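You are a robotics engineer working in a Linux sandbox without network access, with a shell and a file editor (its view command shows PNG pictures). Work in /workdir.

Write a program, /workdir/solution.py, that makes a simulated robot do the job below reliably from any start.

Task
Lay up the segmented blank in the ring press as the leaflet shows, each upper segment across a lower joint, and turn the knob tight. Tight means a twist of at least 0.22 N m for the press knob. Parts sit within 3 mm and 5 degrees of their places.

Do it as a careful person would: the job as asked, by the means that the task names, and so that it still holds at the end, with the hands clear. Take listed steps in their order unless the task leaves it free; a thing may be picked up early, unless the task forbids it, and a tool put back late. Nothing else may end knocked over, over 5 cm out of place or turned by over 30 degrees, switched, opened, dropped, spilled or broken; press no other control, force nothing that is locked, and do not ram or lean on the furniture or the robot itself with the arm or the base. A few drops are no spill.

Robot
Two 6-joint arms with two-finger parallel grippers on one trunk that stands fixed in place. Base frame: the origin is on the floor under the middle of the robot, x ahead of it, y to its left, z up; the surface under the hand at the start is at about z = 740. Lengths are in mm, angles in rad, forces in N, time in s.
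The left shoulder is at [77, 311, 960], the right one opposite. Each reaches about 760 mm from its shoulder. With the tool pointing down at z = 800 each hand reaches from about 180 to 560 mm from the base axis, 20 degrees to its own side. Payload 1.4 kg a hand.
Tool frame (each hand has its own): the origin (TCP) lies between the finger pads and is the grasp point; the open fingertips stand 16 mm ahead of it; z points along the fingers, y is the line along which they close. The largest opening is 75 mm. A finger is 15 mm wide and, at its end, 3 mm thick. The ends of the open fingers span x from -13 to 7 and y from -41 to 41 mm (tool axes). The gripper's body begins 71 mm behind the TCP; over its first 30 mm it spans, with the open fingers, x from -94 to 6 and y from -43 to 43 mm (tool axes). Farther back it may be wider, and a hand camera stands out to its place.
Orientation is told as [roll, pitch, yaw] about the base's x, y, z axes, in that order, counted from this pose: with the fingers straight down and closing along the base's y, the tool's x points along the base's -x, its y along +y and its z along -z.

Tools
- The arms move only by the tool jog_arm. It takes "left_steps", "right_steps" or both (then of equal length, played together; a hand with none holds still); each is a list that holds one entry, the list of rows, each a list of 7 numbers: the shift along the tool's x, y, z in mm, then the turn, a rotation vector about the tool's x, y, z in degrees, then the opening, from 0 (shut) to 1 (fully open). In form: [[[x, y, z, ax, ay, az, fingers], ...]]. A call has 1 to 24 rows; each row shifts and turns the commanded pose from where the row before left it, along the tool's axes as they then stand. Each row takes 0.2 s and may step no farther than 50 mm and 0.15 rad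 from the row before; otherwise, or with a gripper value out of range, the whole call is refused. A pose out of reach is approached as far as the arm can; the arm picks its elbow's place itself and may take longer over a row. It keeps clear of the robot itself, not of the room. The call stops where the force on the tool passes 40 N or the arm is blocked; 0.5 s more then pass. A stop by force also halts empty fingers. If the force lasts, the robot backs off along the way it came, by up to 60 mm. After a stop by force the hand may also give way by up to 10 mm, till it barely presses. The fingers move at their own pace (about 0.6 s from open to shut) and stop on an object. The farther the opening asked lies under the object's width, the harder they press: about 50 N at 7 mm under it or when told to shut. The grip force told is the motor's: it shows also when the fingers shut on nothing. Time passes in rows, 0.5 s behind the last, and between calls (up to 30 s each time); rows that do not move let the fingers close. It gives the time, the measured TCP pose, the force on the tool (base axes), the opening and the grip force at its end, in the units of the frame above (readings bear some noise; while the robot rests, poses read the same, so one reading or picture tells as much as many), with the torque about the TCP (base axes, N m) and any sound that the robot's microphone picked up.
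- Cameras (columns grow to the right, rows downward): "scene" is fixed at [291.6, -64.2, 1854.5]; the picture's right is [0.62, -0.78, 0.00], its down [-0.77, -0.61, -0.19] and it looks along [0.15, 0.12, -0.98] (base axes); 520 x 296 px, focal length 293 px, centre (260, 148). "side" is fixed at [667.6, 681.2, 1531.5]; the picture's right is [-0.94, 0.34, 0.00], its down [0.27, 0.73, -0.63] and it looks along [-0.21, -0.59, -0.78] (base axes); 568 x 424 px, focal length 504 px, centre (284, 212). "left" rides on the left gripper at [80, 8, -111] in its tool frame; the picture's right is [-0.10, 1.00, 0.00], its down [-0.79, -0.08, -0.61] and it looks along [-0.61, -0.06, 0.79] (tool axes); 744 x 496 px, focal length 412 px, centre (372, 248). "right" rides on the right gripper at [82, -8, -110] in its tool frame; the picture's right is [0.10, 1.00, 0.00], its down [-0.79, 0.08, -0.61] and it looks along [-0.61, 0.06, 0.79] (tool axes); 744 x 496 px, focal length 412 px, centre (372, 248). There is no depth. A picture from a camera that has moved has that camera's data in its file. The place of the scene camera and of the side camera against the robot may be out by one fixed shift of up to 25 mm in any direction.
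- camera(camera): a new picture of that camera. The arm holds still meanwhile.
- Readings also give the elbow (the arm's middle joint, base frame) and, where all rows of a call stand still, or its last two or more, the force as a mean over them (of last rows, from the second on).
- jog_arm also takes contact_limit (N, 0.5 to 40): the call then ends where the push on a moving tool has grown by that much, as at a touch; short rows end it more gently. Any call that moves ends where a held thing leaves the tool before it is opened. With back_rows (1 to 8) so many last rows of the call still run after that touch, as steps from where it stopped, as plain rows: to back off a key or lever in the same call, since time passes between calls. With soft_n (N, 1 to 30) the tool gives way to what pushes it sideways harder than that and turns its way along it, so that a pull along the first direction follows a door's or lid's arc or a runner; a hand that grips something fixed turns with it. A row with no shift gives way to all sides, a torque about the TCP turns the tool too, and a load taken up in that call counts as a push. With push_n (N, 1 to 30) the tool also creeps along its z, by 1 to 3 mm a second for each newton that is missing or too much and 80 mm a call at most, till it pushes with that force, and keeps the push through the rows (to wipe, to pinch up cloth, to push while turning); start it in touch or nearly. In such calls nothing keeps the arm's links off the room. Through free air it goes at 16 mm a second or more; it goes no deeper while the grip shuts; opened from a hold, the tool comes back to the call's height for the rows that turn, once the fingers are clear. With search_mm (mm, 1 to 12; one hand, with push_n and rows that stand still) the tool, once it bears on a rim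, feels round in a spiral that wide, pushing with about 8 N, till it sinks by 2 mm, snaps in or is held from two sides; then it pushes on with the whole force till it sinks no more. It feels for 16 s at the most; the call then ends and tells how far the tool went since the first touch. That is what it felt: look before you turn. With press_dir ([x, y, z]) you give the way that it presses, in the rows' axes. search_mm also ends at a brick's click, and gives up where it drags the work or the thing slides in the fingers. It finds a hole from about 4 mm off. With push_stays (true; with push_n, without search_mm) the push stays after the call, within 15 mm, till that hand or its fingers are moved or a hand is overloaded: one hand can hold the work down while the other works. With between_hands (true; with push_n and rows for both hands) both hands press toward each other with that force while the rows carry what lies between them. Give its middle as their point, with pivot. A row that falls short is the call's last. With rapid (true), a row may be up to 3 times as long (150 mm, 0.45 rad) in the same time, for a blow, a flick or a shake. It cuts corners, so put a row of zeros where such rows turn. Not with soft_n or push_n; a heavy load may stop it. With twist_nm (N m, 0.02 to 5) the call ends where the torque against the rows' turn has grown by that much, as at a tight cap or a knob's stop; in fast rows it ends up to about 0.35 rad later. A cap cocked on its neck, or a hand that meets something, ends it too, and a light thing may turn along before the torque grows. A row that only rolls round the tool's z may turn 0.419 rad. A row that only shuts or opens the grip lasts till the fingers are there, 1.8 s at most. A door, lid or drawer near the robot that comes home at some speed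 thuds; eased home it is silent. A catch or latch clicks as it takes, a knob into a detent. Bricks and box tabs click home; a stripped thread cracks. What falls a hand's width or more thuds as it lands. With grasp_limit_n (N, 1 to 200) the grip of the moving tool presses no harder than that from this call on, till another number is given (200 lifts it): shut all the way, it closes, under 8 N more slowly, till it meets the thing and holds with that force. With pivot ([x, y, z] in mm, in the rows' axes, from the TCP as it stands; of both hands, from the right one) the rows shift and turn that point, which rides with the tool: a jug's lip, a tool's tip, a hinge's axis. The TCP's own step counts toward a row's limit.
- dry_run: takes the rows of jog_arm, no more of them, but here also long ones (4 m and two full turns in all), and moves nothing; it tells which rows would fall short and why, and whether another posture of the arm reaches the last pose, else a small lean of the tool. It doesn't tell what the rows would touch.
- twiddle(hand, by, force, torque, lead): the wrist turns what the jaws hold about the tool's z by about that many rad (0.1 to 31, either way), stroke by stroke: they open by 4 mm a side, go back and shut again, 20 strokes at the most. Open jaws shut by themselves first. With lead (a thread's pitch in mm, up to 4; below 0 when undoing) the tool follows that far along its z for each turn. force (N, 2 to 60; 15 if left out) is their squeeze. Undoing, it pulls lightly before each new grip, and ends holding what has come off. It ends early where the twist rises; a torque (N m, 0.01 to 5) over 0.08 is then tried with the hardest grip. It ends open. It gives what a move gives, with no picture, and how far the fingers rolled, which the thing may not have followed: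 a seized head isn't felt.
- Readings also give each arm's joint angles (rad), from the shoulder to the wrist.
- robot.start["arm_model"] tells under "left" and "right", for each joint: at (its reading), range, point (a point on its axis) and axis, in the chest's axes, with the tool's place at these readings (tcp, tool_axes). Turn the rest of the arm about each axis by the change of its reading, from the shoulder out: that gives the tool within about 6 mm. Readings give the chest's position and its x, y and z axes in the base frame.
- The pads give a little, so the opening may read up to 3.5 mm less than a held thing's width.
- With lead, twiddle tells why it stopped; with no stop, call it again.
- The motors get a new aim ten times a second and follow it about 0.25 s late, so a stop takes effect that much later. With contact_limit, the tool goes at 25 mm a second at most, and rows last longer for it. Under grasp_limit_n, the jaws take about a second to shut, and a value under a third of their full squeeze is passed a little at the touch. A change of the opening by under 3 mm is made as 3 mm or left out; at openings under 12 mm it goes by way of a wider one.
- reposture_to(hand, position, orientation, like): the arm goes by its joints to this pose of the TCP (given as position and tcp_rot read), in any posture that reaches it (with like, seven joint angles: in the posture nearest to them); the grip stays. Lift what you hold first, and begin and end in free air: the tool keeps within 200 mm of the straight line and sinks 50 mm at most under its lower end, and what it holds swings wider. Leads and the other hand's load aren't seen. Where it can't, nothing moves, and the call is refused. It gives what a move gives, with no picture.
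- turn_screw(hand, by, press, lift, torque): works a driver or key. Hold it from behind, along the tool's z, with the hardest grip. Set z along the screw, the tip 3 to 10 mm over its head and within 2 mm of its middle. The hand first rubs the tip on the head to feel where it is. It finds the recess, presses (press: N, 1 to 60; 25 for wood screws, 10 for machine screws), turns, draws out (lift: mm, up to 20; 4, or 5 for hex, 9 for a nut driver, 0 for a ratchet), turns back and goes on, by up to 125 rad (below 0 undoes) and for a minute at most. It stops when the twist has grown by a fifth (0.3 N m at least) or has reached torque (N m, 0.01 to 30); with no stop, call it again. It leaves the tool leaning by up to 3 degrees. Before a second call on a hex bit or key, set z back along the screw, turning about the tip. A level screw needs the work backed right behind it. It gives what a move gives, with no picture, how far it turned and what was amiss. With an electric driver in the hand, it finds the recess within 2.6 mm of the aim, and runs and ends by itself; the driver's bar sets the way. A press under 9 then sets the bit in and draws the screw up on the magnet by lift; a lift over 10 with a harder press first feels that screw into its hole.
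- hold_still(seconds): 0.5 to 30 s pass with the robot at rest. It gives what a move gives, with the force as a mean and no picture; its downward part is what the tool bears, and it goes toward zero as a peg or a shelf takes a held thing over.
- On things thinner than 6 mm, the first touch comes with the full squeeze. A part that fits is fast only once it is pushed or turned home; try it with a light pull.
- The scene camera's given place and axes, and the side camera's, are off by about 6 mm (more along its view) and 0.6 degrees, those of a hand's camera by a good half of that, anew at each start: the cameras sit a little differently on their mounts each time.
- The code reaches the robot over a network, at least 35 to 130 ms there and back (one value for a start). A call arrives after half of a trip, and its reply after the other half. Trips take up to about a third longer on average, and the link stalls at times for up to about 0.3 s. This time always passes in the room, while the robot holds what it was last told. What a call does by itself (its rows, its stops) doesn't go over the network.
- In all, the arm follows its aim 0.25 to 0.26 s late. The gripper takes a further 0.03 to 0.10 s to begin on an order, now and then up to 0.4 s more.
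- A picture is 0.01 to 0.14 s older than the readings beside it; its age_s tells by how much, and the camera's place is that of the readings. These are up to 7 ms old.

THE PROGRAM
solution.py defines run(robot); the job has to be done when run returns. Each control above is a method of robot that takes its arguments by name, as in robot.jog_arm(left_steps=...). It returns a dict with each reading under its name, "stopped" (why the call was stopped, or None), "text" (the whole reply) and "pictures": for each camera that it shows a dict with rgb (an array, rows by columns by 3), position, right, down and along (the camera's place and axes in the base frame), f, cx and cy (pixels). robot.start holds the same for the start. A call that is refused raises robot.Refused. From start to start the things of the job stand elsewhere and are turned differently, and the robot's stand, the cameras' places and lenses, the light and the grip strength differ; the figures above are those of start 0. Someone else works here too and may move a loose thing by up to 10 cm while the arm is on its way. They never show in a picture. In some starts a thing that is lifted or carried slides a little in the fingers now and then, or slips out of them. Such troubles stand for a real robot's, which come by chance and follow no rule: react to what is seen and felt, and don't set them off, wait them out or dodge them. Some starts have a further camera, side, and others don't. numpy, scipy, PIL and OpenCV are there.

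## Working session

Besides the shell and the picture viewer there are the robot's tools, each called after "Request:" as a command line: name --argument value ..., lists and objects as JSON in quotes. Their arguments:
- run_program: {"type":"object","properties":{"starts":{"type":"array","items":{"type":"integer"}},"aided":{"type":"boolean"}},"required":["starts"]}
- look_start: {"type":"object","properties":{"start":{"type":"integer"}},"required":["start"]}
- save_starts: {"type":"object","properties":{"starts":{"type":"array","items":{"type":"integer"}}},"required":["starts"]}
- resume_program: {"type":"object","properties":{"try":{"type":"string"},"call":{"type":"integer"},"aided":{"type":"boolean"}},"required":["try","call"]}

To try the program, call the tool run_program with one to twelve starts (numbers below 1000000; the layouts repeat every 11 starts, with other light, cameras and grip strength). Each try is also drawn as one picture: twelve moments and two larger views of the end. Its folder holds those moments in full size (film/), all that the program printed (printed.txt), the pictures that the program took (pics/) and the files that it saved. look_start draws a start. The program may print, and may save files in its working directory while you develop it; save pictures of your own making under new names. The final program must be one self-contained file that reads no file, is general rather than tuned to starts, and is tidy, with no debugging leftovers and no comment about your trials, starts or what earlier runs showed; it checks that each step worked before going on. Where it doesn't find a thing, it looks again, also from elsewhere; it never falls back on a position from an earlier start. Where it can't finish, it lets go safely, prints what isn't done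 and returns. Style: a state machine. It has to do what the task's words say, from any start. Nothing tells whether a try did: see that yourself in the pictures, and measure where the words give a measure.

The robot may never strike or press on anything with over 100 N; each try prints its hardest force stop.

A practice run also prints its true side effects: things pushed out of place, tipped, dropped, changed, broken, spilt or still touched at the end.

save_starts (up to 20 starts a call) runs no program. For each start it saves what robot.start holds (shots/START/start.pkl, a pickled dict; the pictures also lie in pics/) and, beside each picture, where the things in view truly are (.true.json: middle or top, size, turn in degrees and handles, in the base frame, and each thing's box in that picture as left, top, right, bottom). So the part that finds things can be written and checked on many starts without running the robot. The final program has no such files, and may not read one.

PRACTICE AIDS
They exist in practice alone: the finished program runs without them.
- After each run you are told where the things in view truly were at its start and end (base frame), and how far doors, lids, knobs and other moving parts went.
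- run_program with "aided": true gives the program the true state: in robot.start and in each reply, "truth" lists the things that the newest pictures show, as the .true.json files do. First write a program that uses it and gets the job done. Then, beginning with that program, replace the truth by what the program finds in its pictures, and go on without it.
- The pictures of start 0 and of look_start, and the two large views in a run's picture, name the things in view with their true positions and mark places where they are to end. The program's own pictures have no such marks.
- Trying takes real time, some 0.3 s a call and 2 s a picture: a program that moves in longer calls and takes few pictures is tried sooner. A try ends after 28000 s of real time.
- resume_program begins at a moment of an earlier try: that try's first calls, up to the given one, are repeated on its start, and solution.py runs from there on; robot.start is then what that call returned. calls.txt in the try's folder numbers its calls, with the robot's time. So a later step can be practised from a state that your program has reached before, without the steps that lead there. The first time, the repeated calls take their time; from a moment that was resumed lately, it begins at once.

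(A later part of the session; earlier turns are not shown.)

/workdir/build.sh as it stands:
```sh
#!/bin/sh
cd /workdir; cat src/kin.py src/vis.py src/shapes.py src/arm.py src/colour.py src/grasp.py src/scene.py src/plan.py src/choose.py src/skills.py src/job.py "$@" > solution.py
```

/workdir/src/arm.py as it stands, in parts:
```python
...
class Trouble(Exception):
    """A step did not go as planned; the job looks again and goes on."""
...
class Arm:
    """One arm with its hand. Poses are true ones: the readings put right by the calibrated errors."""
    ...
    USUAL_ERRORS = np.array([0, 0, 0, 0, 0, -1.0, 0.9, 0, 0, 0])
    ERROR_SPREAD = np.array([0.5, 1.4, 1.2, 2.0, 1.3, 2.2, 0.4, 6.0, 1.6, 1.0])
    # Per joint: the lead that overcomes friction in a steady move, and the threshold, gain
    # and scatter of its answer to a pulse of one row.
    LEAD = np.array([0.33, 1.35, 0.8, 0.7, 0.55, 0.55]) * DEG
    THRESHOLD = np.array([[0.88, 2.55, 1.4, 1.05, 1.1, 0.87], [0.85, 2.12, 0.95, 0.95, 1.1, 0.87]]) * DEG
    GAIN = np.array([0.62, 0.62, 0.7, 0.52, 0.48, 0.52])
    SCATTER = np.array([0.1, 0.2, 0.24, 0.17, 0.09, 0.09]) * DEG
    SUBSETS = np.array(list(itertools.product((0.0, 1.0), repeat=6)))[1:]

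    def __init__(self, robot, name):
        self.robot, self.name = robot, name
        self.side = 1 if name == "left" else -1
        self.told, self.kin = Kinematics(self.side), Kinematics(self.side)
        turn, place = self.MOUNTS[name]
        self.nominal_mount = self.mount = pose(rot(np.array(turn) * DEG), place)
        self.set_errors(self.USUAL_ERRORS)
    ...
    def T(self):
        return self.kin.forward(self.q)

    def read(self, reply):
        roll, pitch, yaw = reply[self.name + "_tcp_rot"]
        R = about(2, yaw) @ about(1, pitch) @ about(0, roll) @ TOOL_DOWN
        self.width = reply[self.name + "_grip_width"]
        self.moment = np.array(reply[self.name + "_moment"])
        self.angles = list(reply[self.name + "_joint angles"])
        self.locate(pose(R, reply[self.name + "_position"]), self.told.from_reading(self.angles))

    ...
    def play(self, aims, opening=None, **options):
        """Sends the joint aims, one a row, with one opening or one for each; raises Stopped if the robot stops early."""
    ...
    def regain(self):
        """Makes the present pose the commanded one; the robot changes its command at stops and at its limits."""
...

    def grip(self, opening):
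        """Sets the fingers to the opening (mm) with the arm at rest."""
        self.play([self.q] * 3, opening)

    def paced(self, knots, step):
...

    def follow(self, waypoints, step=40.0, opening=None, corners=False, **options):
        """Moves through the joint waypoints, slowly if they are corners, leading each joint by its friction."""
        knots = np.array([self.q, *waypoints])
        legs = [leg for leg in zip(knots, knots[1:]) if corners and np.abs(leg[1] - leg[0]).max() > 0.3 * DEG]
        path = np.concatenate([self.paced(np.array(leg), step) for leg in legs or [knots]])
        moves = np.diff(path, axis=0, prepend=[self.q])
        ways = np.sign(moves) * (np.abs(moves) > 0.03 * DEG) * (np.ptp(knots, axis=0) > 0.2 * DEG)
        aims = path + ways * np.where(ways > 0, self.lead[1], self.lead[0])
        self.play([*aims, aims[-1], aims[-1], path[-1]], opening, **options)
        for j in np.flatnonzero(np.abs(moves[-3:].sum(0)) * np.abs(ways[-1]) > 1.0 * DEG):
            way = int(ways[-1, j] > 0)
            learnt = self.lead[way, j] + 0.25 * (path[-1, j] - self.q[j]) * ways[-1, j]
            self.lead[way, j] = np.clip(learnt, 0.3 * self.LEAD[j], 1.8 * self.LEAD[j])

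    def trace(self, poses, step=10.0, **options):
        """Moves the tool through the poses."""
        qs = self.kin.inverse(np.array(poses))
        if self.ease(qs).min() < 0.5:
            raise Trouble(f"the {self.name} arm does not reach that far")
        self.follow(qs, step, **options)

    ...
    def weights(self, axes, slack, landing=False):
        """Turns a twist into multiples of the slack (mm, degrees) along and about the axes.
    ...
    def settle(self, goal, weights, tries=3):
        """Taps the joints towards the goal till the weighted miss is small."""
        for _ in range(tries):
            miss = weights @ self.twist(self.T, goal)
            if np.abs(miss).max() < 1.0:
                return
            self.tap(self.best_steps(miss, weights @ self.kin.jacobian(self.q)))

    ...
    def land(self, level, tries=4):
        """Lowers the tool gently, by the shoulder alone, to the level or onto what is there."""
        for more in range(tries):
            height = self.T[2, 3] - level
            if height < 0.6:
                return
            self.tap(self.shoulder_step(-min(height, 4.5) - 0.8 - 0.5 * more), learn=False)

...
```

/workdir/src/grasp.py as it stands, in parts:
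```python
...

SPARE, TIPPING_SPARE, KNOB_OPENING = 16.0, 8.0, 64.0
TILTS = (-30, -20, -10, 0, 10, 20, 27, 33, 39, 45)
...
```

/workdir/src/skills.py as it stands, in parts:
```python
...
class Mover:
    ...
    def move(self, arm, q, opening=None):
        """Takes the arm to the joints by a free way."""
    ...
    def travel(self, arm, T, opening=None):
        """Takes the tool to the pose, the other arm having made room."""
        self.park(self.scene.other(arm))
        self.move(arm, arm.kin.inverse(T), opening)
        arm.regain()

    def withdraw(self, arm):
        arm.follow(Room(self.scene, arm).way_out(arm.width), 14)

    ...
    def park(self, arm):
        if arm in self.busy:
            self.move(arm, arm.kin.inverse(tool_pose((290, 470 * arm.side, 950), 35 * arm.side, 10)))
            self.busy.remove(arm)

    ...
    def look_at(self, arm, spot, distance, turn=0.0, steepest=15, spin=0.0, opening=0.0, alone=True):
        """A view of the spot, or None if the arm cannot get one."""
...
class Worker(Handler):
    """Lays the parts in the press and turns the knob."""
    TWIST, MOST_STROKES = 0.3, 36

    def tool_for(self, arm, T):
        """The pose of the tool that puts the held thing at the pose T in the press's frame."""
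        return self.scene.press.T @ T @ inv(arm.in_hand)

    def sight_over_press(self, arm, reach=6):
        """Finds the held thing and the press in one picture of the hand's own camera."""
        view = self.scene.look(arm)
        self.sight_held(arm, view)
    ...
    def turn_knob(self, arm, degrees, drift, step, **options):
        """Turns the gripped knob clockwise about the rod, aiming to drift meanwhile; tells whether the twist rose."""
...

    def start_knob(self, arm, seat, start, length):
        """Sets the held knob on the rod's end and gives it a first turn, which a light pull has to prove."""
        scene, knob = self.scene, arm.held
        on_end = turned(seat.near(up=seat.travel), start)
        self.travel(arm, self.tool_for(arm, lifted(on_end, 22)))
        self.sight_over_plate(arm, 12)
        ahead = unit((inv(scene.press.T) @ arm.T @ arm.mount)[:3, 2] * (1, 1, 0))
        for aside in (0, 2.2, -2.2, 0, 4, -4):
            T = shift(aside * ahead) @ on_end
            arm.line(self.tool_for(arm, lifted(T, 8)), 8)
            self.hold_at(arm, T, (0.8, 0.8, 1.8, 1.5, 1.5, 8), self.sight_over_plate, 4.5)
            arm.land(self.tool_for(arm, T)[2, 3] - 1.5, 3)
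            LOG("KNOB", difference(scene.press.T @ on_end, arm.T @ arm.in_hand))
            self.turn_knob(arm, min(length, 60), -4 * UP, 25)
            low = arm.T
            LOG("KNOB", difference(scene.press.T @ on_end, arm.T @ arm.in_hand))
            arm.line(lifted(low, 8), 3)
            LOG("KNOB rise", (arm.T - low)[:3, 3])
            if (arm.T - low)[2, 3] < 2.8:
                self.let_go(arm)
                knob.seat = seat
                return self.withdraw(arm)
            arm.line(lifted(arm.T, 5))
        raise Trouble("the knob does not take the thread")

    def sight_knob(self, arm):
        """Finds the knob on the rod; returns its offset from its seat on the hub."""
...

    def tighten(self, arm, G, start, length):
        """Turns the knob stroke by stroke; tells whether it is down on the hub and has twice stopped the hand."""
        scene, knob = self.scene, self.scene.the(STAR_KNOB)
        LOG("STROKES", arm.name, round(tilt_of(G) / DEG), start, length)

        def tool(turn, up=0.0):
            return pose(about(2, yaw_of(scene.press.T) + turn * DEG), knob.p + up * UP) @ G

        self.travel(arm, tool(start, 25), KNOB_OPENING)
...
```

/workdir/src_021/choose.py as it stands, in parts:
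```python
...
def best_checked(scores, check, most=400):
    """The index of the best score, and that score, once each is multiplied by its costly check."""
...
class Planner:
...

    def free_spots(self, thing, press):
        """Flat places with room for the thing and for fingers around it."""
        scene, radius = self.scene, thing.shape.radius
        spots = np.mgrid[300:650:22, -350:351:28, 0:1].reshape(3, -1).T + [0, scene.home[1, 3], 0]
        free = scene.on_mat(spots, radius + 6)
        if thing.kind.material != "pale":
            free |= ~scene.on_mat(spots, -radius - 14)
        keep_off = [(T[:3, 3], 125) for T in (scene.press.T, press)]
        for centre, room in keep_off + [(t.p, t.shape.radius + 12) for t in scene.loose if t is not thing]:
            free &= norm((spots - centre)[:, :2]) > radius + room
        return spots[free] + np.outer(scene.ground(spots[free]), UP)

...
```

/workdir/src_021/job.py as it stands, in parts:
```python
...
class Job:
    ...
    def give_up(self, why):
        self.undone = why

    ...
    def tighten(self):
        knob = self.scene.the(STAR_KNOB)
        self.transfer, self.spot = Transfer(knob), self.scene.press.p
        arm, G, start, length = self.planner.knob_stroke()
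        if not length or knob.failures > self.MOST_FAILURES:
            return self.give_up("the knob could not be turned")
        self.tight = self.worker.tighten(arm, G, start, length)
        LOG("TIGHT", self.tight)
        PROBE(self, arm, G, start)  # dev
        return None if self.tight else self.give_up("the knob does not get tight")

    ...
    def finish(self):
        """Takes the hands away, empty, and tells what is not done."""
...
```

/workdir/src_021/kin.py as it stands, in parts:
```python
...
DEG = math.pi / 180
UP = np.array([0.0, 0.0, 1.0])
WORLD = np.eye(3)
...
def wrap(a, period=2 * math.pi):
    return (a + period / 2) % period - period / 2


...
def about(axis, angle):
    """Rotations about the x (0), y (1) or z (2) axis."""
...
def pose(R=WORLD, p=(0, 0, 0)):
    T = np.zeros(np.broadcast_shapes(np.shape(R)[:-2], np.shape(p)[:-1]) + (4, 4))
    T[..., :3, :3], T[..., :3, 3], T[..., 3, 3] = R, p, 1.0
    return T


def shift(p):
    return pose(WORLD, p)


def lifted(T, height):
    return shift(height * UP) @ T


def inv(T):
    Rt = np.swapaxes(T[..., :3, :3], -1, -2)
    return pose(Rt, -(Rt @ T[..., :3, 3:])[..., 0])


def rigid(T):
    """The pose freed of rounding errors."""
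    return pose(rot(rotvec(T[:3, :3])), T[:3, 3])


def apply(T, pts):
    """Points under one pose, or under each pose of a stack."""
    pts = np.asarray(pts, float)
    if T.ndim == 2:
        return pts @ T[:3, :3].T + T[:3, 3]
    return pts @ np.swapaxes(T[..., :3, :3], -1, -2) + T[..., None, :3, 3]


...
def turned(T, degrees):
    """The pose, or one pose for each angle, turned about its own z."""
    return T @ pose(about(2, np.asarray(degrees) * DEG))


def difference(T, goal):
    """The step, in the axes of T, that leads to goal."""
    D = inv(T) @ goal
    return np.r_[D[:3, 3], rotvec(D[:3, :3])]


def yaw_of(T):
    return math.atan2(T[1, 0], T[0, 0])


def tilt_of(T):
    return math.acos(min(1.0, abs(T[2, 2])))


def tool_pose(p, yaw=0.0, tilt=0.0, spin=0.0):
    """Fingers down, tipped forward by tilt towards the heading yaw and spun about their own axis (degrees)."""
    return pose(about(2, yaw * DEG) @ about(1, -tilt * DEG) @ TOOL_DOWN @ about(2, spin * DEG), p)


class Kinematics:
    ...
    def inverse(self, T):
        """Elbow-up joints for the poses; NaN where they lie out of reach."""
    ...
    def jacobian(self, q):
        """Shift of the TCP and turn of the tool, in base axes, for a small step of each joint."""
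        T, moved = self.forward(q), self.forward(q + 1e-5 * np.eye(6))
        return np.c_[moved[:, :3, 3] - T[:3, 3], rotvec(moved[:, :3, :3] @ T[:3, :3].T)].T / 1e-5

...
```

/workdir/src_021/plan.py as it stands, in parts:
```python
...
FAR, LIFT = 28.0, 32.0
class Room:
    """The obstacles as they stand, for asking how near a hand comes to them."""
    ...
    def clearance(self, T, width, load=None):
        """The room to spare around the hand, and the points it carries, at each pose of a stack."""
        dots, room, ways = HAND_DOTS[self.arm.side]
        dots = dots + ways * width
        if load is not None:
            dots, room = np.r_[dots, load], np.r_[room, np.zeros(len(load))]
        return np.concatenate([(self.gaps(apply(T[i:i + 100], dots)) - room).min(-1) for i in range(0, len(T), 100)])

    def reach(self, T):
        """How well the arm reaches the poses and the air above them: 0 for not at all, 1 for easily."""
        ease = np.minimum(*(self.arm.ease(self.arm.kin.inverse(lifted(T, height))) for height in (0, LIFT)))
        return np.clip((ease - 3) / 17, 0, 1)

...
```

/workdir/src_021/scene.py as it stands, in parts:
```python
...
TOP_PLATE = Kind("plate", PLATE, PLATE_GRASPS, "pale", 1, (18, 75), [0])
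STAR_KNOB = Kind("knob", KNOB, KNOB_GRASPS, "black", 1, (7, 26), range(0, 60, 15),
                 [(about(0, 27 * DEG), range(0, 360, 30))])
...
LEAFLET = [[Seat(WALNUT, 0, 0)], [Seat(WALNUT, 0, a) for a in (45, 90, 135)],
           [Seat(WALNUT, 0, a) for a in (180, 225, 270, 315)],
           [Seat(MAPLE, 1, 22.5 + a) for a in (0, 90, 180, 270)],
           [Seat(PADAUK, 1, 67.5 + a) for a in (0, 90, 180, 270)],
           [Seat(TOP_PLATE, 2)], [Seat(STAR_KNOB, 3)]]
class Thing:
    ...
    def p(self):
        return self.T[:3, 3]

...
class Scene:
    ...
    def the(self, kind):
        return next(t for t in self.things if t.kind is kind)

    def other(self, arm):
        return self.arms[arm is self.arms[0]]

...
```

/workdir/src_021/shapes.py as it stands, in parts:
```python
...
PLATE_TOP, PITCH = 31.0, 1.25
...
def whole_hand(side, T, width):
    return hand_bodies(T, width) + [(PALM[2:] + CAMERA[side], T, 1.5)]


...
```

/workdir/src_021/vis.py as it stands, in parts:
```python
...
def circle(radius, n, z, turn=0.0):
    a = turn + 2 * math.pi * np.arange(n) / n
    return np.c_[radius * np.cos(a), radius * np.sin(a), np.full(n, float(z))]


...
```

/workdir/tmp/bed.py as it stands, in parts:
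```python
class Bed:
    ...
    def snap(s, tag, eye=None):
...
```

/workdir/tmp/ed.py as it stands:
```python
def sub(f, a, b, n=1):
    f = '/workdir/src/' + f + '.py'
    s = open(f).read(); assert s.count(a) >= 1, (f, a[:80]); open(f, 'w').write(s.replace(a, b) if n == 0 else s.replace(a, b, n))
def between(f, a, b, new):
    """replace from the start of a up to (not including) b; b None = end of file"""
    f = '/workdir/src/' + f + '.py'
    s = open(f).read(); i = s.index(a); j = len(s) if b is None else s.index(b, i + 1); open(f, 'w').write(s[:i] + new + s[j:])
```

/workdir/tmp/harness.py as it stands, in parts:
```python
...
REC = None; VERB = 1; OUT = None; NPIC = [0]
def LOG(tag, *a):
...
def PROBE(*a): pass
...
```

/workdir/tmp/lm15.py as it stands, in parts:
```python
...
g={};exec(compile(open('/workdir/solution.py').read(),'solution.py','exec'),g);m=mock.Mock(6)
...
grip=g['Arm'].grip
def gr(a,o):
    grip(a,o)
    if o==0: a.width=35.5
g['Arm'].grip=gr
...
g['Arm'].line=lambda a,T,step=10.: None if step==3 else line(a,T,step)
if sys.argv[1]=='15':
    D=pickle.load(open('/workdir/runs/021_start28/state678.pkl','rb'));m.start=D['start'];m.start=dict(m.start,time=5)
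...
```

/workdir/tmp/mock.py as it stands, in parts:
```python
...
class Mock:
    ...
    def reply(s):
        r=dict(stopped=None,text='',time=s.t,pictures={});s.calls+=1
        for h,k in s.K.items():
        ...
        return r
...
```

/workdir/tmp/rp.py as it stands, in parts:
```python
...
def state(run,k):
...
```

```bash
cd /workdir/tmp && cat ed.py && python3 - <<'EOF'
from ed import *
s=open('../src/skills.py').read()
i=s.index("    def tighten(self, arm, G, start, length):")
s=s[:i]+'''    def steady(self, arm, T):
        """Sets the shut fingers on the plate, at the pose T, and leaves them pressing on it."""
        self.travel(arm, lifted(T, LIFT), 0.0)
        arm.line(lifted(T, 4), 8)
        arm.land(T[2, 3] - 4, 3)
        arm.bear_down(self.STEADYING_FORCE)
        LOG("STEADY", (arm.T - T)[:3, 3], REC.reply[arm.name + "_wrist_force"])
        if (T - arm.T)[2, 3] > 12:
            raise Trouble("the fingers missed the plate")

    def stroke(self, arm, degrees):
        """One stroke at the knob with a light grip; tells whether the twist has stopped it, and a slow second try too."""
        knob = self.scene.the(STAR_KNOB)
        try:
            arm.grip(0.0, grasp_limit_n=self.KNOB_GRIP)
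            stopped = self.turn_knob(arm, degrees, 0.0, 36, twist_nm=self.TWIST)
            LOG("stroke", arm.width)
            if not 32 < arm.width < 46 + 8 * stopped:
                raise Trouble("the fingers missed the knob")
            before = knob.T
            stopped = stopped and self.turn_knob(arm, 20, 0.0, 9, twist_nm=self.TWIST)
            LOG("again", difference(before, knob.T)[5] / DEG, arm.width)
            return stopped and abs(difference(before, knob.T)[5]) < 16 * DEG
        finally:
            arm.grip(KNOB_OPENING, grasp_limit_n=200)

    def tighten(self, arm, G, start, length, prop):
        """Turns the knob down while the other hand, at the pose prop, steadies the plate; tells whether it gets tight."""
        scene, knob, helper = self.scene, self.scene.the(STAR_KNOB), self.scene.other(arm)
        LOG("STROKES", arm.name, round(tilt_of(G) / DEG), start, length)

        def tool(turn, up=1.5):
            return pose(about(2, yaw_of(scene.press.T) + turn * DEG), knob.p + up * UP) @ G

        self.steady(helper, prop)
        self.move(arm, arm.kin.inverse(tool(start, 25)), KNOB_OPENING)
        arm.regain()
        self.sight_knob(arm)
        arm.line(tool(start))
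        for _ in range(self.MOST_STROKES):
            offset = self.sight_knob(arm)
            turn, before = start - (start + 12 - offset[5] / DEG) % 60 + 12, knob.T
            if abs(turn - start) > 14:
                arm.line(tool(turn))
            arm.settle(tool(turn), arm.weights(WORLD, (2, 2, 2, 4, 4, 5)), 2)
            tight = self.stroke(arm, max(turn - start + length, 20.0))
            done = -wrap(yaw_of(knob.T) - yaw_of(before)) / DEG
            LOG("STROKE", offset, round(turn - start), round(done), (knob.T - before)[:3, 3], scene.press.p[:2], REC.reply[helper.name + "_wrist_force"])
            knob.T = pose(about(2, yaw_of(knob.T)), before[:3, 3] - done * PITCH / 360 * UP)
            if tight and offset[2] < 3.0:
                self.withdraw(arm)
                self.park(arm)
                self.withdraw(helper)
                helper.regain()
                return True
            arm.trace([tool(t) for t in np.linspace(turn - done, start, 12)[1:]], 48)
        return False
'''
open('../src/skills.py','w').write(s)
sub('skills',"    TWIST, MOST_STROKES = 0.3, 36\n","    TWIST, KNOB_GRIP, STEADYING_FORCE, MOST_STROKES = 0.3, 12.0, 10.0, 50\n")
sub('arm','''    def grip(self, opening):
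        """Sets the fingers to the opening (mm) with the arm at rest."""
        self.play([self.q] * 3, opening)
''','''    def grip(self, opening, **options):
        """Sets the fingers to the opening (mm) with the arm at rest."""
        self.play([self.q] * 3, opening, **options)

    def bear_down(self, force):
        """Leads the soft joints so that the tool presses on what it rests on (N)."""
        q = self.q
        lead = -force * self.kin.jacobian(q)[2] / self.STIFFNESS
        self.play([q + 0.5 * lead, q + lead, q + lead])
''')
sub('arm',"    SUBSETS =","    STIFFNESS = np.array([80, 80, 80, 10, 10, 10]) * 1000.0\n    SUBSETS =")
sub('choose','''    def free_spots(''','''    def prop(self, arm, G, start, length):
        """A pose in which the other hand's shut fingers rest on the plate, clear of the arm's strokes; or None."""
        scene, helper, plate = self.scene, self.scene.other(arm), self.scene.the(TOP_PLATE)
        knob = scene.press.T @ LEAFLET[-1][0].T
        strokes = [body for turn in np.linspace(start + 12, start - length, 6) for up in (0, LIFT)
                   for body in whole_hand(arm.side, lifted(turned(knob, turn), up) @ G, KNOB_OPENING)]
        room = Room(scene, helper, [plate], strokes)
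        line = math.degrees(math.atan2(*(scene.press.p - helper.kin.base)[1::-1]))
        hands = np.array([tool_pose((0, 0, 0), line - helper.side * turn, tilt, spin) for turn in (0, 20, 40)
                          for tilt in (35, 45, 55) for spin in (0, -45, 45, -90, 90)])
        tips = apply(hands, [(x, y, 16.5) for x in (-6.5, 6.5) for y in (-3, 3)])
        lowest = tips[np.arange(len(hands)), tips[..., 2].argmin(1)]
        tools = (shift(plate.p + circle(54, 18, PLATE_THICK)[:, None] - lowest) @ hands).reshape(-1, 4, 4)
        index, _ = best_checked(room.reach(tools), lambda n: np.clip(
            room.clearance(np.array([lifted(tools[n], up) for up in (14, 50)]), 0.0).min() / 18, 0, 1), 800)
        return index and tools[index[0]]

    def free_spots(''')
sub('job','''        if not length or knob.failures > self.MOST_FAILURES:
            return self.give_up("the knob could not be turned")
        self.tight = self.worker.tighten(arm, G, start, length)''','''        prop = self.planner.prop(arm, G, start, length) if length else None
        if prop is None or knob.failures > self.MOST_FAILURES:
            return self.give_up("the knob could not be turned")
        self.tight = self.worker.tighten(arm, G, start, length, prop)''')
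sub('grasp',"KNOB_OPENING = 16.0, 8.0, 64.0","KNOB_OPENING = 16.0, 8.0, 56.0")
EOF
cd .. && grep -n -E "PLATE|KNOB|BED|PITCH" src/shapes.py | cut -c1-200; cat tmp/harness.py
```

```text
def sub(f, a, b, n=1):
    f = '/workdir/src/' + f + '.py'
    s = open(f).read(); assert s.count(a) >= 1, (f, a[:80]); open(f, 'w').write(s.replace(a, b) if n == 0 else s.replace(a, b, n))
def between(f, a, b, new):
    """replace from the start of a up to (not including) b; b None = end of file"""
    f = '/workdir/src/' + f + '.py'
    s = open(f).read(); i = s.index(a); j = len(s) if b is None else s.index(b, i + 1); open(f, 'w').write(s[:i] + new + s[j:])
7:FLOOR, BED, RIM, ROD_TOP = 11.0, 11.7, 17.0, 94.0
9:PLATE_TOP, PITCH = 31.0, 1.25
39:def plate_shape(radius=66.0, thick=9.0, hub=18.0, top=PLATE_TOP, bevel=1.0):
62:PRESS, PLATE, KNOB = press_shape(), plate_shape(), knob_shape()
64:FULL_PRESS = PRESS.solids + [prism(octagon(68.0, 0), FLOOR, BED + 2 * THICK)]


# ---- dev harness
import pickle, os, time
np.set_printoptions(precision=1, suppress=True, linewidth=200)
class Rec:
    def __init__(s, robot): s.r = robot; s.start = robot.start; s.Refused = robot.Refused; s.n = 0; s.t = robot.start['time']; s.truth = None; s.reply = robot.start
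    def __getattr__(s, name):
        def call(**kw):
            s.n += 1; r = getattr(s.r, name)(**kw); s.t = r.get('time', s.t); s.truth = r.get('truth', s.truth)
            if name != 'camera': s.reply = r
            return r
        return call
SEATS = [None] + sum(LEAFLET, [])
REC = None; VERB = 1; OUT = None; NPIC = [0]
def LOG(tag, *a):
    if len(a) == 3 and isinstance(a[0], View):
        view, thing, fit = a
        if getattr(view, 'im', None) is None: view.im = np.ascontiguousarray(cv2.resize(view.smooth[:, :, ::-1].astype(np.uint8), None, fx=1.5, fy=1.5)); view.k = REC.n
        o = Outline(view, thing.shape, fit.T, [] if tag == 'held' else REC.W.scene.bodies(thing), 5.0)
        for p in (o.seen_at(fit.T)[0] if len(o) else []): cv2.circle(view.im, tuple(int(((x + .5) * 1.5 - .5) * 16) for x in p), 12, (0, 255, 0) if tag != 'press' else (255, 0, 255), -1, cv2.LINE_AA, 4)
        cv2.imwrite(f'v{view.k:04d}.jpg', view.im[::-1, ::-1])
        d = difference(thing.T, fit.T); d[3:] /= DEG
        txt = f'{tag} q{fit.quality:.2f} s{fit.seen:.2f} d{d}'
    else:
        txt = tag + ' ' + ' '.join(str(np.r_[x[:3], x[3:] / DEG]) if isinstance(x, np.ndarray) and x.shape == (6,) else '%.2f' % x if isinstance(x, float) else str(x) for x in a)
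    line = f'[{REC.n} {REC.t:.0f}s] {txt}'
    open('log.txt', 'a').write(line + '\n')
    if tag in PRINTED: print(line)
def save(W, J=None):
    S = W.scene
    arms = [{k: v for k, v in a.__dict__.items() if k not in ('robot', 'kin', 'told', 'held')} | dict(held=S.things.index(a.held) if a.held else None) for a in S.arms]
    extra = {k: v for k, v in S.__dict__.items() if isinstance(v, (np.ndarray, float, int))}
    pickle.dump(dict(arms=arms, press=S.press.T, extra=extra, things=[(t.kind.name, t.T, t.trust, SEATS.index(t.seat)) for t in S.things], job=J and dict(inspected=[k.name for k in J.inspected], searches=J.searches, spot=J.spot, pf=S.press.failures, f=[t.failures for t in S.things]), busy=[S.arms.index(a) for a in W.busy], n=REC.n, start=REC.first), open(f'state{REC.n}.pkl', 'wb'))
    LOG('saved', REC.n)
def begin(robot, resume=None):
    global REC
    REC = Rec(robot); REC.first = {k: v for k, v in robot.start.items()}
    if resume:
        D = pickle.load(open(resume, 'rb')); REC.start = REC.first = D['start']; REC.n = D['n']
    REC.W = W = Worker(REC); S = W.scene
    if resume:
        kinds = {k.name: k for k in PARTS}; S.press = Thing(RING_PRESS, D['press']); S.__dict__.update(D['extra'])
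        for k, T, trust, st in D['things']: S.things.append(Thing(kinds[k], T, trust)); S.things[-1].seat = SEATS[st]
        for a, d in zip(S.arms, D['arms']):
            a.__dict__.update(d); a.set_errors(a.errors); a.held = None if d['held'] is None else S.things[d['held']]
        W.busy = [S.arms[i] for i in D['busy']]; W.saved = D.get('job')
    return W
LIMIT = [2500, 12]
def STOP(J):
    if REC.t > LIMIT[0] or open('log.txt').read().count('TROUBLE') > LIMIT[1]: print('dev limit'); return True
    return False
PRINTED = ('TROUBLE', 'REFUSED', 'LOST')
def PROBE(*a): pass
def job_of(W):
    J = Job(W); d = getattr(W, 'saved', None)
    if d:
        J.inspected = {k for k in PARTS if k.name in d['inspected']}; J.searches = d['searches']; J.spot = d['spot']; W.scene.press.failures = d['pf']
        for t, f in zip(W.scene.things, d['f']): t.failures = f
    return J
RESUME = None
def run(robot):
    W = begin(robot, RESUME); J = job_of(W)
    if RESUME: return J.run(J.choose)
    for a in W.scene.arms: a.mount = find_mount(a, robot.start['pictures'][a.name]).T
    J.run(J.calibrate)
_tap = Arm.tap
def tap_logged(a, steps, learn=True):
    q, T = a.q, a.T; _tap(a, steps, learn)
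    open('taps.txt', 'a').write(' '.join('%.3f' % x for x in [REC.n, a.side, learn, a.held is not None, *(q / DEG), *(steps / DEG), *((a.q - q) / DEG), *(a.T - T)[:3, 3]]) + '\n')
Arm.tap = tap_logged
```

```bash
cd /workdir/tmp && python3 - <<'EOF'
from ed import *
sub('shapes',"PLATE_TOP, PITCH = 31.0, 1.25","PLATE_THICK, PLATE_TOP, PITCH = 9.0, 31.0, 1.25")
sub('shapes',"thick=9.0, hub","thick=PLATE_THICK, hub")
EOF
cat > e19.py <<'EOF'


def run(robot):
    B = Bed(robot); W, S, J = B.W, B.S, B.J; state = J.choose
    def snaps(tag):
        for eye in S.arms:
            W.look_at(eye, S.press.p + 30 * UP, 260, steepest=50, opening=Arm.OPEN); B.P = None; B.snap(tag, eye)
    while state != J.tighten: LOG('state', state.__name__); state = state()
    snaps('before')
    J.run(J.tighten)
    snaps('after')
    J.finish()
EOF
cd .. && ./build.sh tmp/harness.py tmp/bed.py tmp/e19.py && python3 - <<'EOF'
s=open('/workdir/tmp/lm15.py').read()
s=s.replace("def gr(a,o):\n    grip(a,o)\n","def gr(a,o,**k):\n    grip(a,o,**k)\n")
s=s.replace("if sys.argv[1]=='15':","""tk=g['Worker'].turn_knob;N=[0]
def turn_knob(W,a,deg,drift,step,**k):
    N[0]+=deg
    if N[0]>1850: return True
    r=tk(W,a,deg,drift,step,**k);a.width=36.5;return r
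g['Worker'].turn_knob=turn_knob
if sys.argv[1]=='15':""")
open('/workdir/tmp/lm15.py','w').write(s)
EOF
timeout 500 python3 tmp/lm15.py 15 2>&1 | tail -5 | cut -c1-200; grep -E "SNAP|STROKE|STEADY|TIGHT|TROUBLE" /tmp/mock/x/log.txt | cut -c1-130 | sed -n '1,6p;18,30p'
```

```text
[839 304s] TROUBLE the fingers missed the plate
dev limit
Not done: the work took too many steps. Not laid: nothing. The knob is not known to be tight.
Not done: the work took too many steps. Not laid: nothing. The knob is not known to be tight.
148 25 330.39999999999975
[703 38s] SNAP before 0.90 [505.2  55.5] 0.31 9:0.1,0.4 10:0.2,0.8 11:0.3,1.3 12:-0.8,-0.2 13:-1.8,0.3 14:0.3,0.7 15:0.6,0.7 16:-0
[708 47s] SNAP before 0.90 [505.2  55.5] 0.31 9:0.1,0.4 10:0.2,0.8 11:0.3,1.3 12:-0.8,-0.2 13:-1.8,0.3 14:0.3,0.7 15:0.6,0.7 16:-0
[708 47s] STROKES left 27 30 120
[714 58s] STEADY [-23.5 -21.3 -61.2] [0, 0, 0]
[714 58s] TROUBLE the fingers missed the plate
[718 66s] STROKES left 27 30 120
[758 140s] STROKES left 27 30 120
[765 154s] STEADY [-23.5 -21.3 -61.2] [0, 0, 0]
[765 154s] TROUBLE the fingers missed the plate
[769 161s] STROKES left 27 30 120
[775 171s] STEADY [-23.5 -21.3 -61.2] [0, 0, 0]
[775 171s] TROUBLE the fingers missed the plate
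[779 179s] STROKES left 27 30 120
[785 189s] STEADY [-23.5 -21.3 -61.2] [0, 0, 0]
[785 189s] TROUBLE the fingers missed the plate
[789 200s] STROKES left 27 30 120
[796 214s] STEADY [-23.5 -21.3 -61.2] [0, 0, 0]
[796 214s] TROUBLE the fingers missed the plate
[800 224s] STROKES left 27 30 120
```

```bash
cd /workdir && sed -i "s/^g\['Worker'\].turn_knob=turn_knob/g['Worker'].turn_knob=turn_knob;g['Arm'].bear_down=lambda a,f:None/" tmp/lm15.py && timeout 500 python3 tmp/lm15.py 15 2>&1 | tail -5 | cut -c1-200; grep -E "SNAP|STROKE|STEADY|TIGHT|TROUBLE" /tmp/mock/x/log.txt | cut -c1-130 | sed -n '3,6p;18,30p'
```

```text
114 29 286.59999999999985
[708 47s] STROKES left 27 30 120
[713 57s] STEADY [-2.5 -0.8 -5.3] [0, 0, 0]
[722 72s] STROKE [  0.    0.    0.3   0.    0.  -28.5] 2 122 [-0.   0.  -0.4] [505.2  55.5] [0, 0, 0]
[728 86s] STROKE [   0.     0.    -0.2   -0.    -0.  -150. ] 0 120 [-0.   0.  -0.4] [505.2  55.5] [0, 0, 0]
[800 244s] STROKE [   0.     0.    -5.2   -0.    -0.  -150. ] 0 120 [-0.   0.  -0.4] [505.2  55.5] [0, 0, 0]
[804 251s] STROKE [ 0.   0.  -5.6  0.   0.  90. ] 0 0 [0. 0. 0.] [505.2  55.5] [0, 0, 0]
[808 259s] TIGHT True
[814 271s] SNAP after 0.90 [505.2  55.5] 0.31 9:0.1,0.4 10:0.2,0.8 11:0.3,1.3 12:-0.8,-0.2 13:-1.8,0.3 14:0.3,0.7 15:0.6,0.7 16:-0
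[819 280s] SNAP after 0.90 [505.2  55.5] 0.31 9:0.1,0.4 10:0.2,0.8 11:0.3,1.3 12:-0.8,-0.2 13:-1.8,0.3 14:0.3,0.7 15:0.6,0.7 16:-0
```

Request:
resume_program --try "021_start28" --call 678

```text
start 28: the program ran to its end; ended at 1446 s after 156 calls; force stops 0; side effects: none; picture: runs/030_start28/film.png
truly, at the start (base frame, mm): ring press middle [570.0, 50.0, 796.0], turned -90.0 degrees; walnut segment middle [432.0, -53.0, 760.0], turned 119.0 degrees; walnut segment middle [455.0, 205.0, 760.0], turned -90.0 degrees; walnut segment middle [369.0, 340.0, 751.0], turned 147.0 degrees; walnut segment middle [403.0, 448.0, 757.0], turned 128.0 degrees; walnut segment middle [428.0, 130.0, 760.0], turned -31.0 degrees; walnut segment middle [357.0, 35.0, 751.0], turned -109.0 degrees; walnut segment middle [434.0, -214.0, 760.0], turned 118.0 degrees; walnut segment middle [493.0, -369.0, 755.0], turned 21.0 degrees; maple segment middle [714.0, 235.0, 760.0], turned -118.0 degrees; maple segment middle [620.0, 257.0, 760.0], turned 149.0 degrees; maple segment middle [544.0, 280.0, 760.0], turned -27.0 degrees; maple segment middle [579.0, 347.0, 760.0], turned -97.0 degrees; padauk segment middle [671.0, -130.0, 760.0], turned 88.0 degrees; padauk segment middle [706.0, 47.0, 760.0], turned 164.0 degrees; padauk segment middle [527.0, -153.0, 760.0], turned -101.0 degrees
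truly, at the end (base frame, mm): ring press middle [502.0, 59.0, 796.0], turned -92.0 degrees; walnut segment middle [465.0, 23.0, 772.0], turned 133.0 degrees; walnut segment middle [541.0, 94.0, 772.0], turned -47.0 degrees; walnut segment middle [450.0, 61.0, 772.0], turned 88.0 degrees; walnut segment middle [467.0, 98.0, 772.0], turned 42.0 degrees; walnut segment middle [505.0, 111.0, 772.0], turned -2.0 degrees; maple segment middle [452.0, 39.0, 794.0], turned 110.0 degrees; maple segment middle [485.0, 108.0, 794.0], turned 19.0 degrees; padauk segment middle [525.0, 106.0, 794.0], turned -26.0 degrees; padauk segment middle [455.0, 80.0, 794.0], turned 63.0 degrees; press plate middle [502.0, 58.0, 820.0], turned 115.0 degrees; press knob middle [502.0, 59.0, 847.0], turned 37.0 degrees; buffing cloth middle [378.0, -509.0, 759.0], its own corners [[266.0, -533.0, 741.0], [373.0, -530.0, 741.0], [501.0, -431.0, 741.0], [359.0, -564.0, 762.0]], 20% lying open; birch glue caul middle [680.0, -500.0, 749.0], turned -90.0 degrees
```

```bash
cd /workdir; grep -E "SNAP|STROKE|STEADY|TIGHT|TROUBLE|TWIST|again" runs/030_start28/log.txt | grep -v "again 0.00" | cut -c1-170
```

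```text
[705 1126s] SNAP before 0.78 [506.4  58.5] -1.68 10:0.2,0.9 11:0.4,1.0 13:-2.1,0.9 14:0.1,0.5
[710 1136s] SNAP before 0.87 [506.6  59.3] -1.78 11:-0.3,1.1 12:-0.4,0.0 14:0.1,-0.2 15:0.1,0.8
[710 1136s] STROKES left 33 35 120
[716 1153s] STEADY [-2.6 -1.1 -6.3] [0.9, 0.0, 9.2]
[726 1172s] STROKE [  0.7   0.7   4.3   0.    0.  -24.6] 0 121 [-0.7 -3.3 -1.2] [507.8  59.3] [1.1, 1.2, 9.1]
[733 1189s] STROKE [   0.7    0.7    3.9   -0.    -0.  -145.7] -1 119 [-0.1  0.5 -1.5] [506.4  57.3] [0.2, -0.2, 9.6]
[739 1204s] STROKE [ 0.9  0.7  3.5  0.   0.  95.2] 0 120 [-0.1 -1.  -1.2] [506.6  57.7] [-0.2, 0.1, 8.6]
[745 1220s] STROKE [  1.1   0.9   3.    0.    0.  -25.1] 0 120 [-1.  -0.9 -1.5] [506.6  57.9] [1.2, 1.3, 9.2]
[751 1235s] STROKE [   1.1    0.9    2.6   -0.    -0.  -144.9] 0 120 [ 0.  -0.3 -1.4] [506.4  57.4] [0.7, 0.5, 9.8]
[757 1250s] STROKE [ 1.3  0.9  2.2  0.   0.  94.7] 0 120 [ 0.8 -0.8 -1.3] [506.   57.5] [0.7, 0.2, 8.6]
[763 1267s] STROKE [  1.2   0.8   1.8   0.    0.  -25. ] 0 120 [ 0.1 -1.1 -1. ] [506.2  57.4] [-0.5, -0.1, 8.4]
[769 1282s] STROKE [   1.4    0.9    1.4   -0.    -0.  -145.1] 0 120 [-0.6 -0.8 -1.2] [506.   57.2] [0.3, 0.4, 9.6]
[775 1298s] STROKE [ 1.4  0.9  1.   0.   0.  94.9] 0 120 [-0.5 -1.  -1.3] [506.3  57.7] [-0.3, 0.0, 8.8]
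[781 1313s] STROKE [  1.5   0.9   0.6   0.    0.  -25.3] 0 120 [-0.8 -0.  -1.2] [505.9  56.9] [0.3, -0.6, 8.8]
[787 1328s] STROKE [   1.4    0.8    0.2   -0.    -0.  -145.2] 0 120 [-0.4 -1.  -1.3] [506.2  57.4] [0.1, 0.6, 9.2]
[793 1344s] STROKE [ 1.3  0.8 -0.2  0.   0.  95. ] 0 120 [ 0.3 -0.5 -1.3] [506.2  57.3] [-0.1, 0.7, 8.9]
[799 1359s] STROKE [  1.5   0.8  -0.7   0.    0.  -25.1] 0 120 [-0.5 -0.5 -1.3] [505.7  56.9] [-0.1, -0.3, 8.4]
[805 1374s] STROKE [   1.4    0.8   -1.    -0.    -0.  -144.9] 0 120 [ 0.3 -0.6 -1.4] [506.   57.3] [0.0, -0.4, 9.0]
[811 1390s] STROKE [ 1.4  0.7 -1.4  0.   0.  94.9] 0 120 [-0.  -1.4 -1.2] [506.2  57.4] [0.3, 0.3, 8.4]
[815 1406s] TWIST the left arm stopped: stopped in row 24 (left hand): the torque grew by the amount asked; the commanded pose is now the measured one [10.  8. -1.]
[816 1407s] TWIST the left arm stopped: stopped in row 4 (left hand): the torque grew by the amount asked; the commanded pose is now the measured one [  1. -19.  -7.]
[816 1407s] again -1.33 36.10
[817 1409s] STROKE [  1.1   0.8  -1.4   0.    0.  -25.2] 0 120 [-0.2 -1.2 -1.4] [506.5  57.2] [-0.4, 0.7, 0.2]
[822 1420s] TIGHT True
[827 1430s] SNAP after 0.81 [505.8  58. ] -2.19 10:0.7,0.4 11:-0.6,1.6 13:-2.2,2.3 14:-0.0,-0.8
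[832 1439s] SNAP after 0.88 [506.3  60. ] -2.22 11:-1.8,1.8 12:-0.2,1.4 14:-0.0,-1.4 15:-0.2,2.3
```

```bash
cd /workdir/tmp && python3 - <<'EOF'
from ed import *
between('skills',"    def stroke(self, arm, degrees):",None,'''    def stroke(self, arm, degrees):
        """One stroke at the knob with a light grip; tells whether the twist has stopped it, and a slow second try too.

        The strokes are quick while the knob runs freely, since the upper ring creeps as long as the fingers hold it.
        """
        knob, helper = self.scene.the(STAR_KNOB), self.scene.other(arm)
        pace = dict(step=90, rapid=True) if self.turned + degrees < self.FREE_TURN else dict(step=36, twist_nm=self.TWIST)
        try:
            arm.grip(0.0, grasp_limit_n=self.KNOB_GRIP)
            if not self.turn_knob(arm, degrees, 0.0, release=KNOB_OPENING, **pace):
                return False
            helper.command, before = helper.reading, self.turned
            tight = self.turn_knob(arm, 20, 0.0, step=9, opening=0.0, twist_nm=self.TWIST) and self.turned < before + 16
            LOG("again", self.turned - before, arm.width)
            if not tight:
                helper.bear_down(self.STEADYING_FORCE)
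            return tight
        finally:
            arm.grip(KNOB_OPENING, grasp_limit_n=200)

    def tighten(self, arm, G, start, length, prop):
        """Turns the knob down till it is tight, while the other hand, at the pose prop, steadies the plate."""
        scene, knob, helper = self.scene, self.scene.the(STAR_KNOB), self.scene.other(arm)
        LOG("STROKES", arm.name, round(tilt_of(G) / DEG), start, length)

        def tool(turn, up=1.5):
            return pose(about(2, yaw_of(scene.press.T) + turn * DEG), knob.p + up * UP) @ G

        self.steady(helper, prop)
        self.move(arm, arm.kin.inverse(tool(start, 25)), KNOB_OPENING)
        arm.regain()
        self.sight_knob(arm)
        arm.line(tool(start))
        heights = []
        while len(heights) < 8 or heights[-1] < heights[-8] - 0.5:
            offset = self.sight_knob(arm)
            heights.append(offset[2])
            turn, place, before = start - (start + 12 - offset[5] / DEG) % 60 + 12, knob.p, self.turned
            if abs(turn - start) > 14:
                arm.line(tool(turn))
            arm.settle(tool(turn), arm.weights(WORLD, (2, 2, 2, 4, 4, 5)), 2)
            tight = self.stroke(arm, max(turn - start + length, 20.0))
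            LOG("STROKE", offset, round(turn - start), round(self.turned), knob.p - place, scene.press.p[:2], REC.reply[helper.name + "_wrist_force"][2])
            knob.T = pose(about(2, yaw_of(knob.T)), place - (self.turned - before) * PITCH / 360 * UP)
            if tight and offset[2] < 3.0:
                self.withdraw(arm)
                return self.park(arm)
            arm.trace([tool(t) for t in np.linspace(turn - self.turned + before, start, 12)[1:]], 48)
        raise Trouble("the knob neither goes down nor gets tight")
''')
between('skills',"    def turn_knob(","    def start_knob(",'''    def turn_knob(self, arm, degrees, sink, **options):
        """Turns the gripped knob clockwise about the rod, aiming to sink meanwhile (mm); tells whether the twist rose."""
        knob, before = self.scene.the(STAR_KNOB), arm.T
        shares = np.linspace(0, 1, int(degrees / 8) + 2)[1:]
        shifts = np.outer(shares, -(sink + degrees * PITCH / 360) * UP)
        poses = pose(about(2, -shares * degrees * DEG), knob.p + shifts) @ shift(-knob.p) @ before
        try:
            arm.trace(poses, **options)
        except Stopped as stop:
            LOG("TWIST", stop, arm.moment * 100)
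            if "torque" not in str(stop):
                raise
            return True
        finally:
            motion = arm.T @ inv(before)
            knob.T, self.turned = rigid(motion @ knob.T), self.turned - yaw_of(motion) / DEG
        return False

''')
sub('skills',"            self.turn_knob(arm, min(length, 60), -4 * UP, 25)\n","            self.turned = 0.0\n            self.turn_knob(arm, min(length, 60), 4.0, step=25)\n")
sub('skills',"    TWIST, KNOB_GRIP, STEADYING_FORCE, MOST_STROKES = 0.3, 12.0, 10.0, 50\n","""    TWIST, KNOB_GRIP, STEADYING_FORCE = 0.3, 12.0, 10.0
    # How far (degrees) the knob surely runs from the rod's end before it bears on the hub, and how far it has run.
    FREE_TURN, turned = 1760.0, 0.0
""")
sub('arm',"opening=None, corners=False, **options):\n        \"\"\"Moves through the joint waypoints, slowly if they are corners, leading each joint by its friction.\"\"\"",
 "opening=None, corners=False, release=None, **options):\n        \"\"\"Moves through the joint waypoints, slowly if they are corners, leading each joint by its friction.\n\n        With release, the fingers go to that opening as the move ends.\n        \"\"\"")
sub('arm',"        self.play([*aims, aims[-1], aims[-1], path[-1]], opening, **options)\n","        if release is not None:\n            opening = [self.opening] * (len(aims) + 1) + [release] * 2\n        self.play([*aims, aims[-1], aims[-1], path[-1]], opening, **options)\n")
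sub('job','''        self.tight = self.worker.tighten(arm, G, start, length, prop)
        LOG("TIGHT", self.tight)
        PROBE(self, arm, G, start)  # dev
        return None if self.tight else self.give_up("the knob does not get tight")
''','''        PROBE(self, "before")  # dev
        self.worker.tighten(arm, G, start, length, prop)
        self.tight = True
        LOG("TIGHT", self.worker.turned)
        PROBE(self, "after")  # dev
        return None
''')
EOF
grep -n "def yaw_of" -A4 ../src/kin.py; cd ..; cp -r src src_030; tmp/lg.sh 021_start22 "TROUBLE|LAID|STAGED|UNSEATED|RAKE|LOST|FOUND" 130 | head -70
```

```text
98:def yaw_of(T):
99-    return math.atan2(T[1, 0], T[0, 0])
100-
101-
102-def tilt_of(T):
[48 106s] FOUND 16 ['maple segment']
[54 123s] TROUBLE the maple segment is not where it was
[75 162s] STAGED wal [321. -21. 753.]
[91 196s] RAKE pad [699. -82. 760.] 0 right [-24. -58.] 58
[127 276s] STAGED wal [371. 125. 757.]
[127 276s] TROUBLE the maple segment is out of reach
[132 292s] RAKE map [715.  41. 757.] 1 left [-76. -31.] 58
[144 320s] RAKE map [724. 125. 779.] 69 left [-14.  34.] 58
[147 328s] TROUBLE the maple segment is not where it was
[154 348s] TROUBLE the maple segment on the press cannot be grasped
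[159 367s] RAKE map [670.  13. 760.] 0 right [-40.  40.] 58
[169 395s] RAKE map [750. 134. 761.] 24 left [-29.  71.] 58
[172 404s] TROUBLE the maple segment is not where it was
[179 423s] RAKE map [745. 150. 773.] 60 left [-29. -71.] 58
[183 435s] TROUBLE the maple segment is not where it was
[189 453s] RAKE map [737. 149. 778.] 57 left [  0. -37.] 63
[198 476s] RAKE map [694. 144. 760.] 0 left [ 0. 37.] 52
[207 504s] RAKE map [718. 141. 791.] 60 left [-76. -31.] 58
[210 510s] TROUBLE the maple segment is not where it was
[216 527s] TROUBLE the maple segment on the press cannot be grasped
[220 539s] RAKE map [751. 150. 768.] 57 left [-34.  81.] 63
[229 564s] TROUBLE the maple segment is out of reach
[265 638s] LAID wal 1 [-0.7 -0.4 -0.1 -0.  -0.1  0. ] True
[288 671s] LAID wal 2 [-1.5 -0.4  0.2 -0.1 -0.  -0.1] True
[307 700s] LAID wal 3 [-0.9  0.5 -0.1 -0.   0.1 -0.1] True
[340 747s] LAID wal 4 [-1.6  1.4 -2.9  5.4  3.2  0.5] True
[363 786s] LAID wal 8 [  1.3   0.7   2.7 -14.    0.6  -1.7] False
[385 811s] LAID wal 8 [  0.7   0.2   2.8 -13.8   0.3   0.2] False
[404 834s] LAID wal 8 [  0.8  -0.6   2.9 -14.7   0.4  -0.6] False
[424 856s] LAID wal 8 [ 0.6 -0.3  0.2 -0.  -0.   0. ] True
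[446 888s] LAID wal 7 [ 1.7  0.   0.1 -0.1  0.1  0.5] True
[466 920s] LAID wal 5 [-0.7  0.4  0.2  0.  -0.3 -0.1] True
[485 951s] STAGED wal [ 346. -271.  749.]
[507 981s] LAID wal 6 [-1.6  0.3 -0.   0.   0.  -0.4] True
[559 1053s] LAID map 11 [ 1.   0.8 -0.1 -0.   0.5  0.6] True
[591 1092s] LAID map 9 [-1.4  0.9  0.5  0.   0.2  0.9] True
[615 1125s] LAID map 10 [-1.1  0.7 -0.2 -0.  -0.1  0.6] True
[620 1136s] TROUBLE the maple segment is not where it was
[635 1177s] TROUBLE the maple segment on the press cannot be grasped
[641 1195s] TROUBLE the maple segment is not where it was
[648 1211s] RAKE map [409. -27. 783.] 64 right [-22. -53.] 0
[662 1255s] TROUBLE the maple segment is not where it was
```

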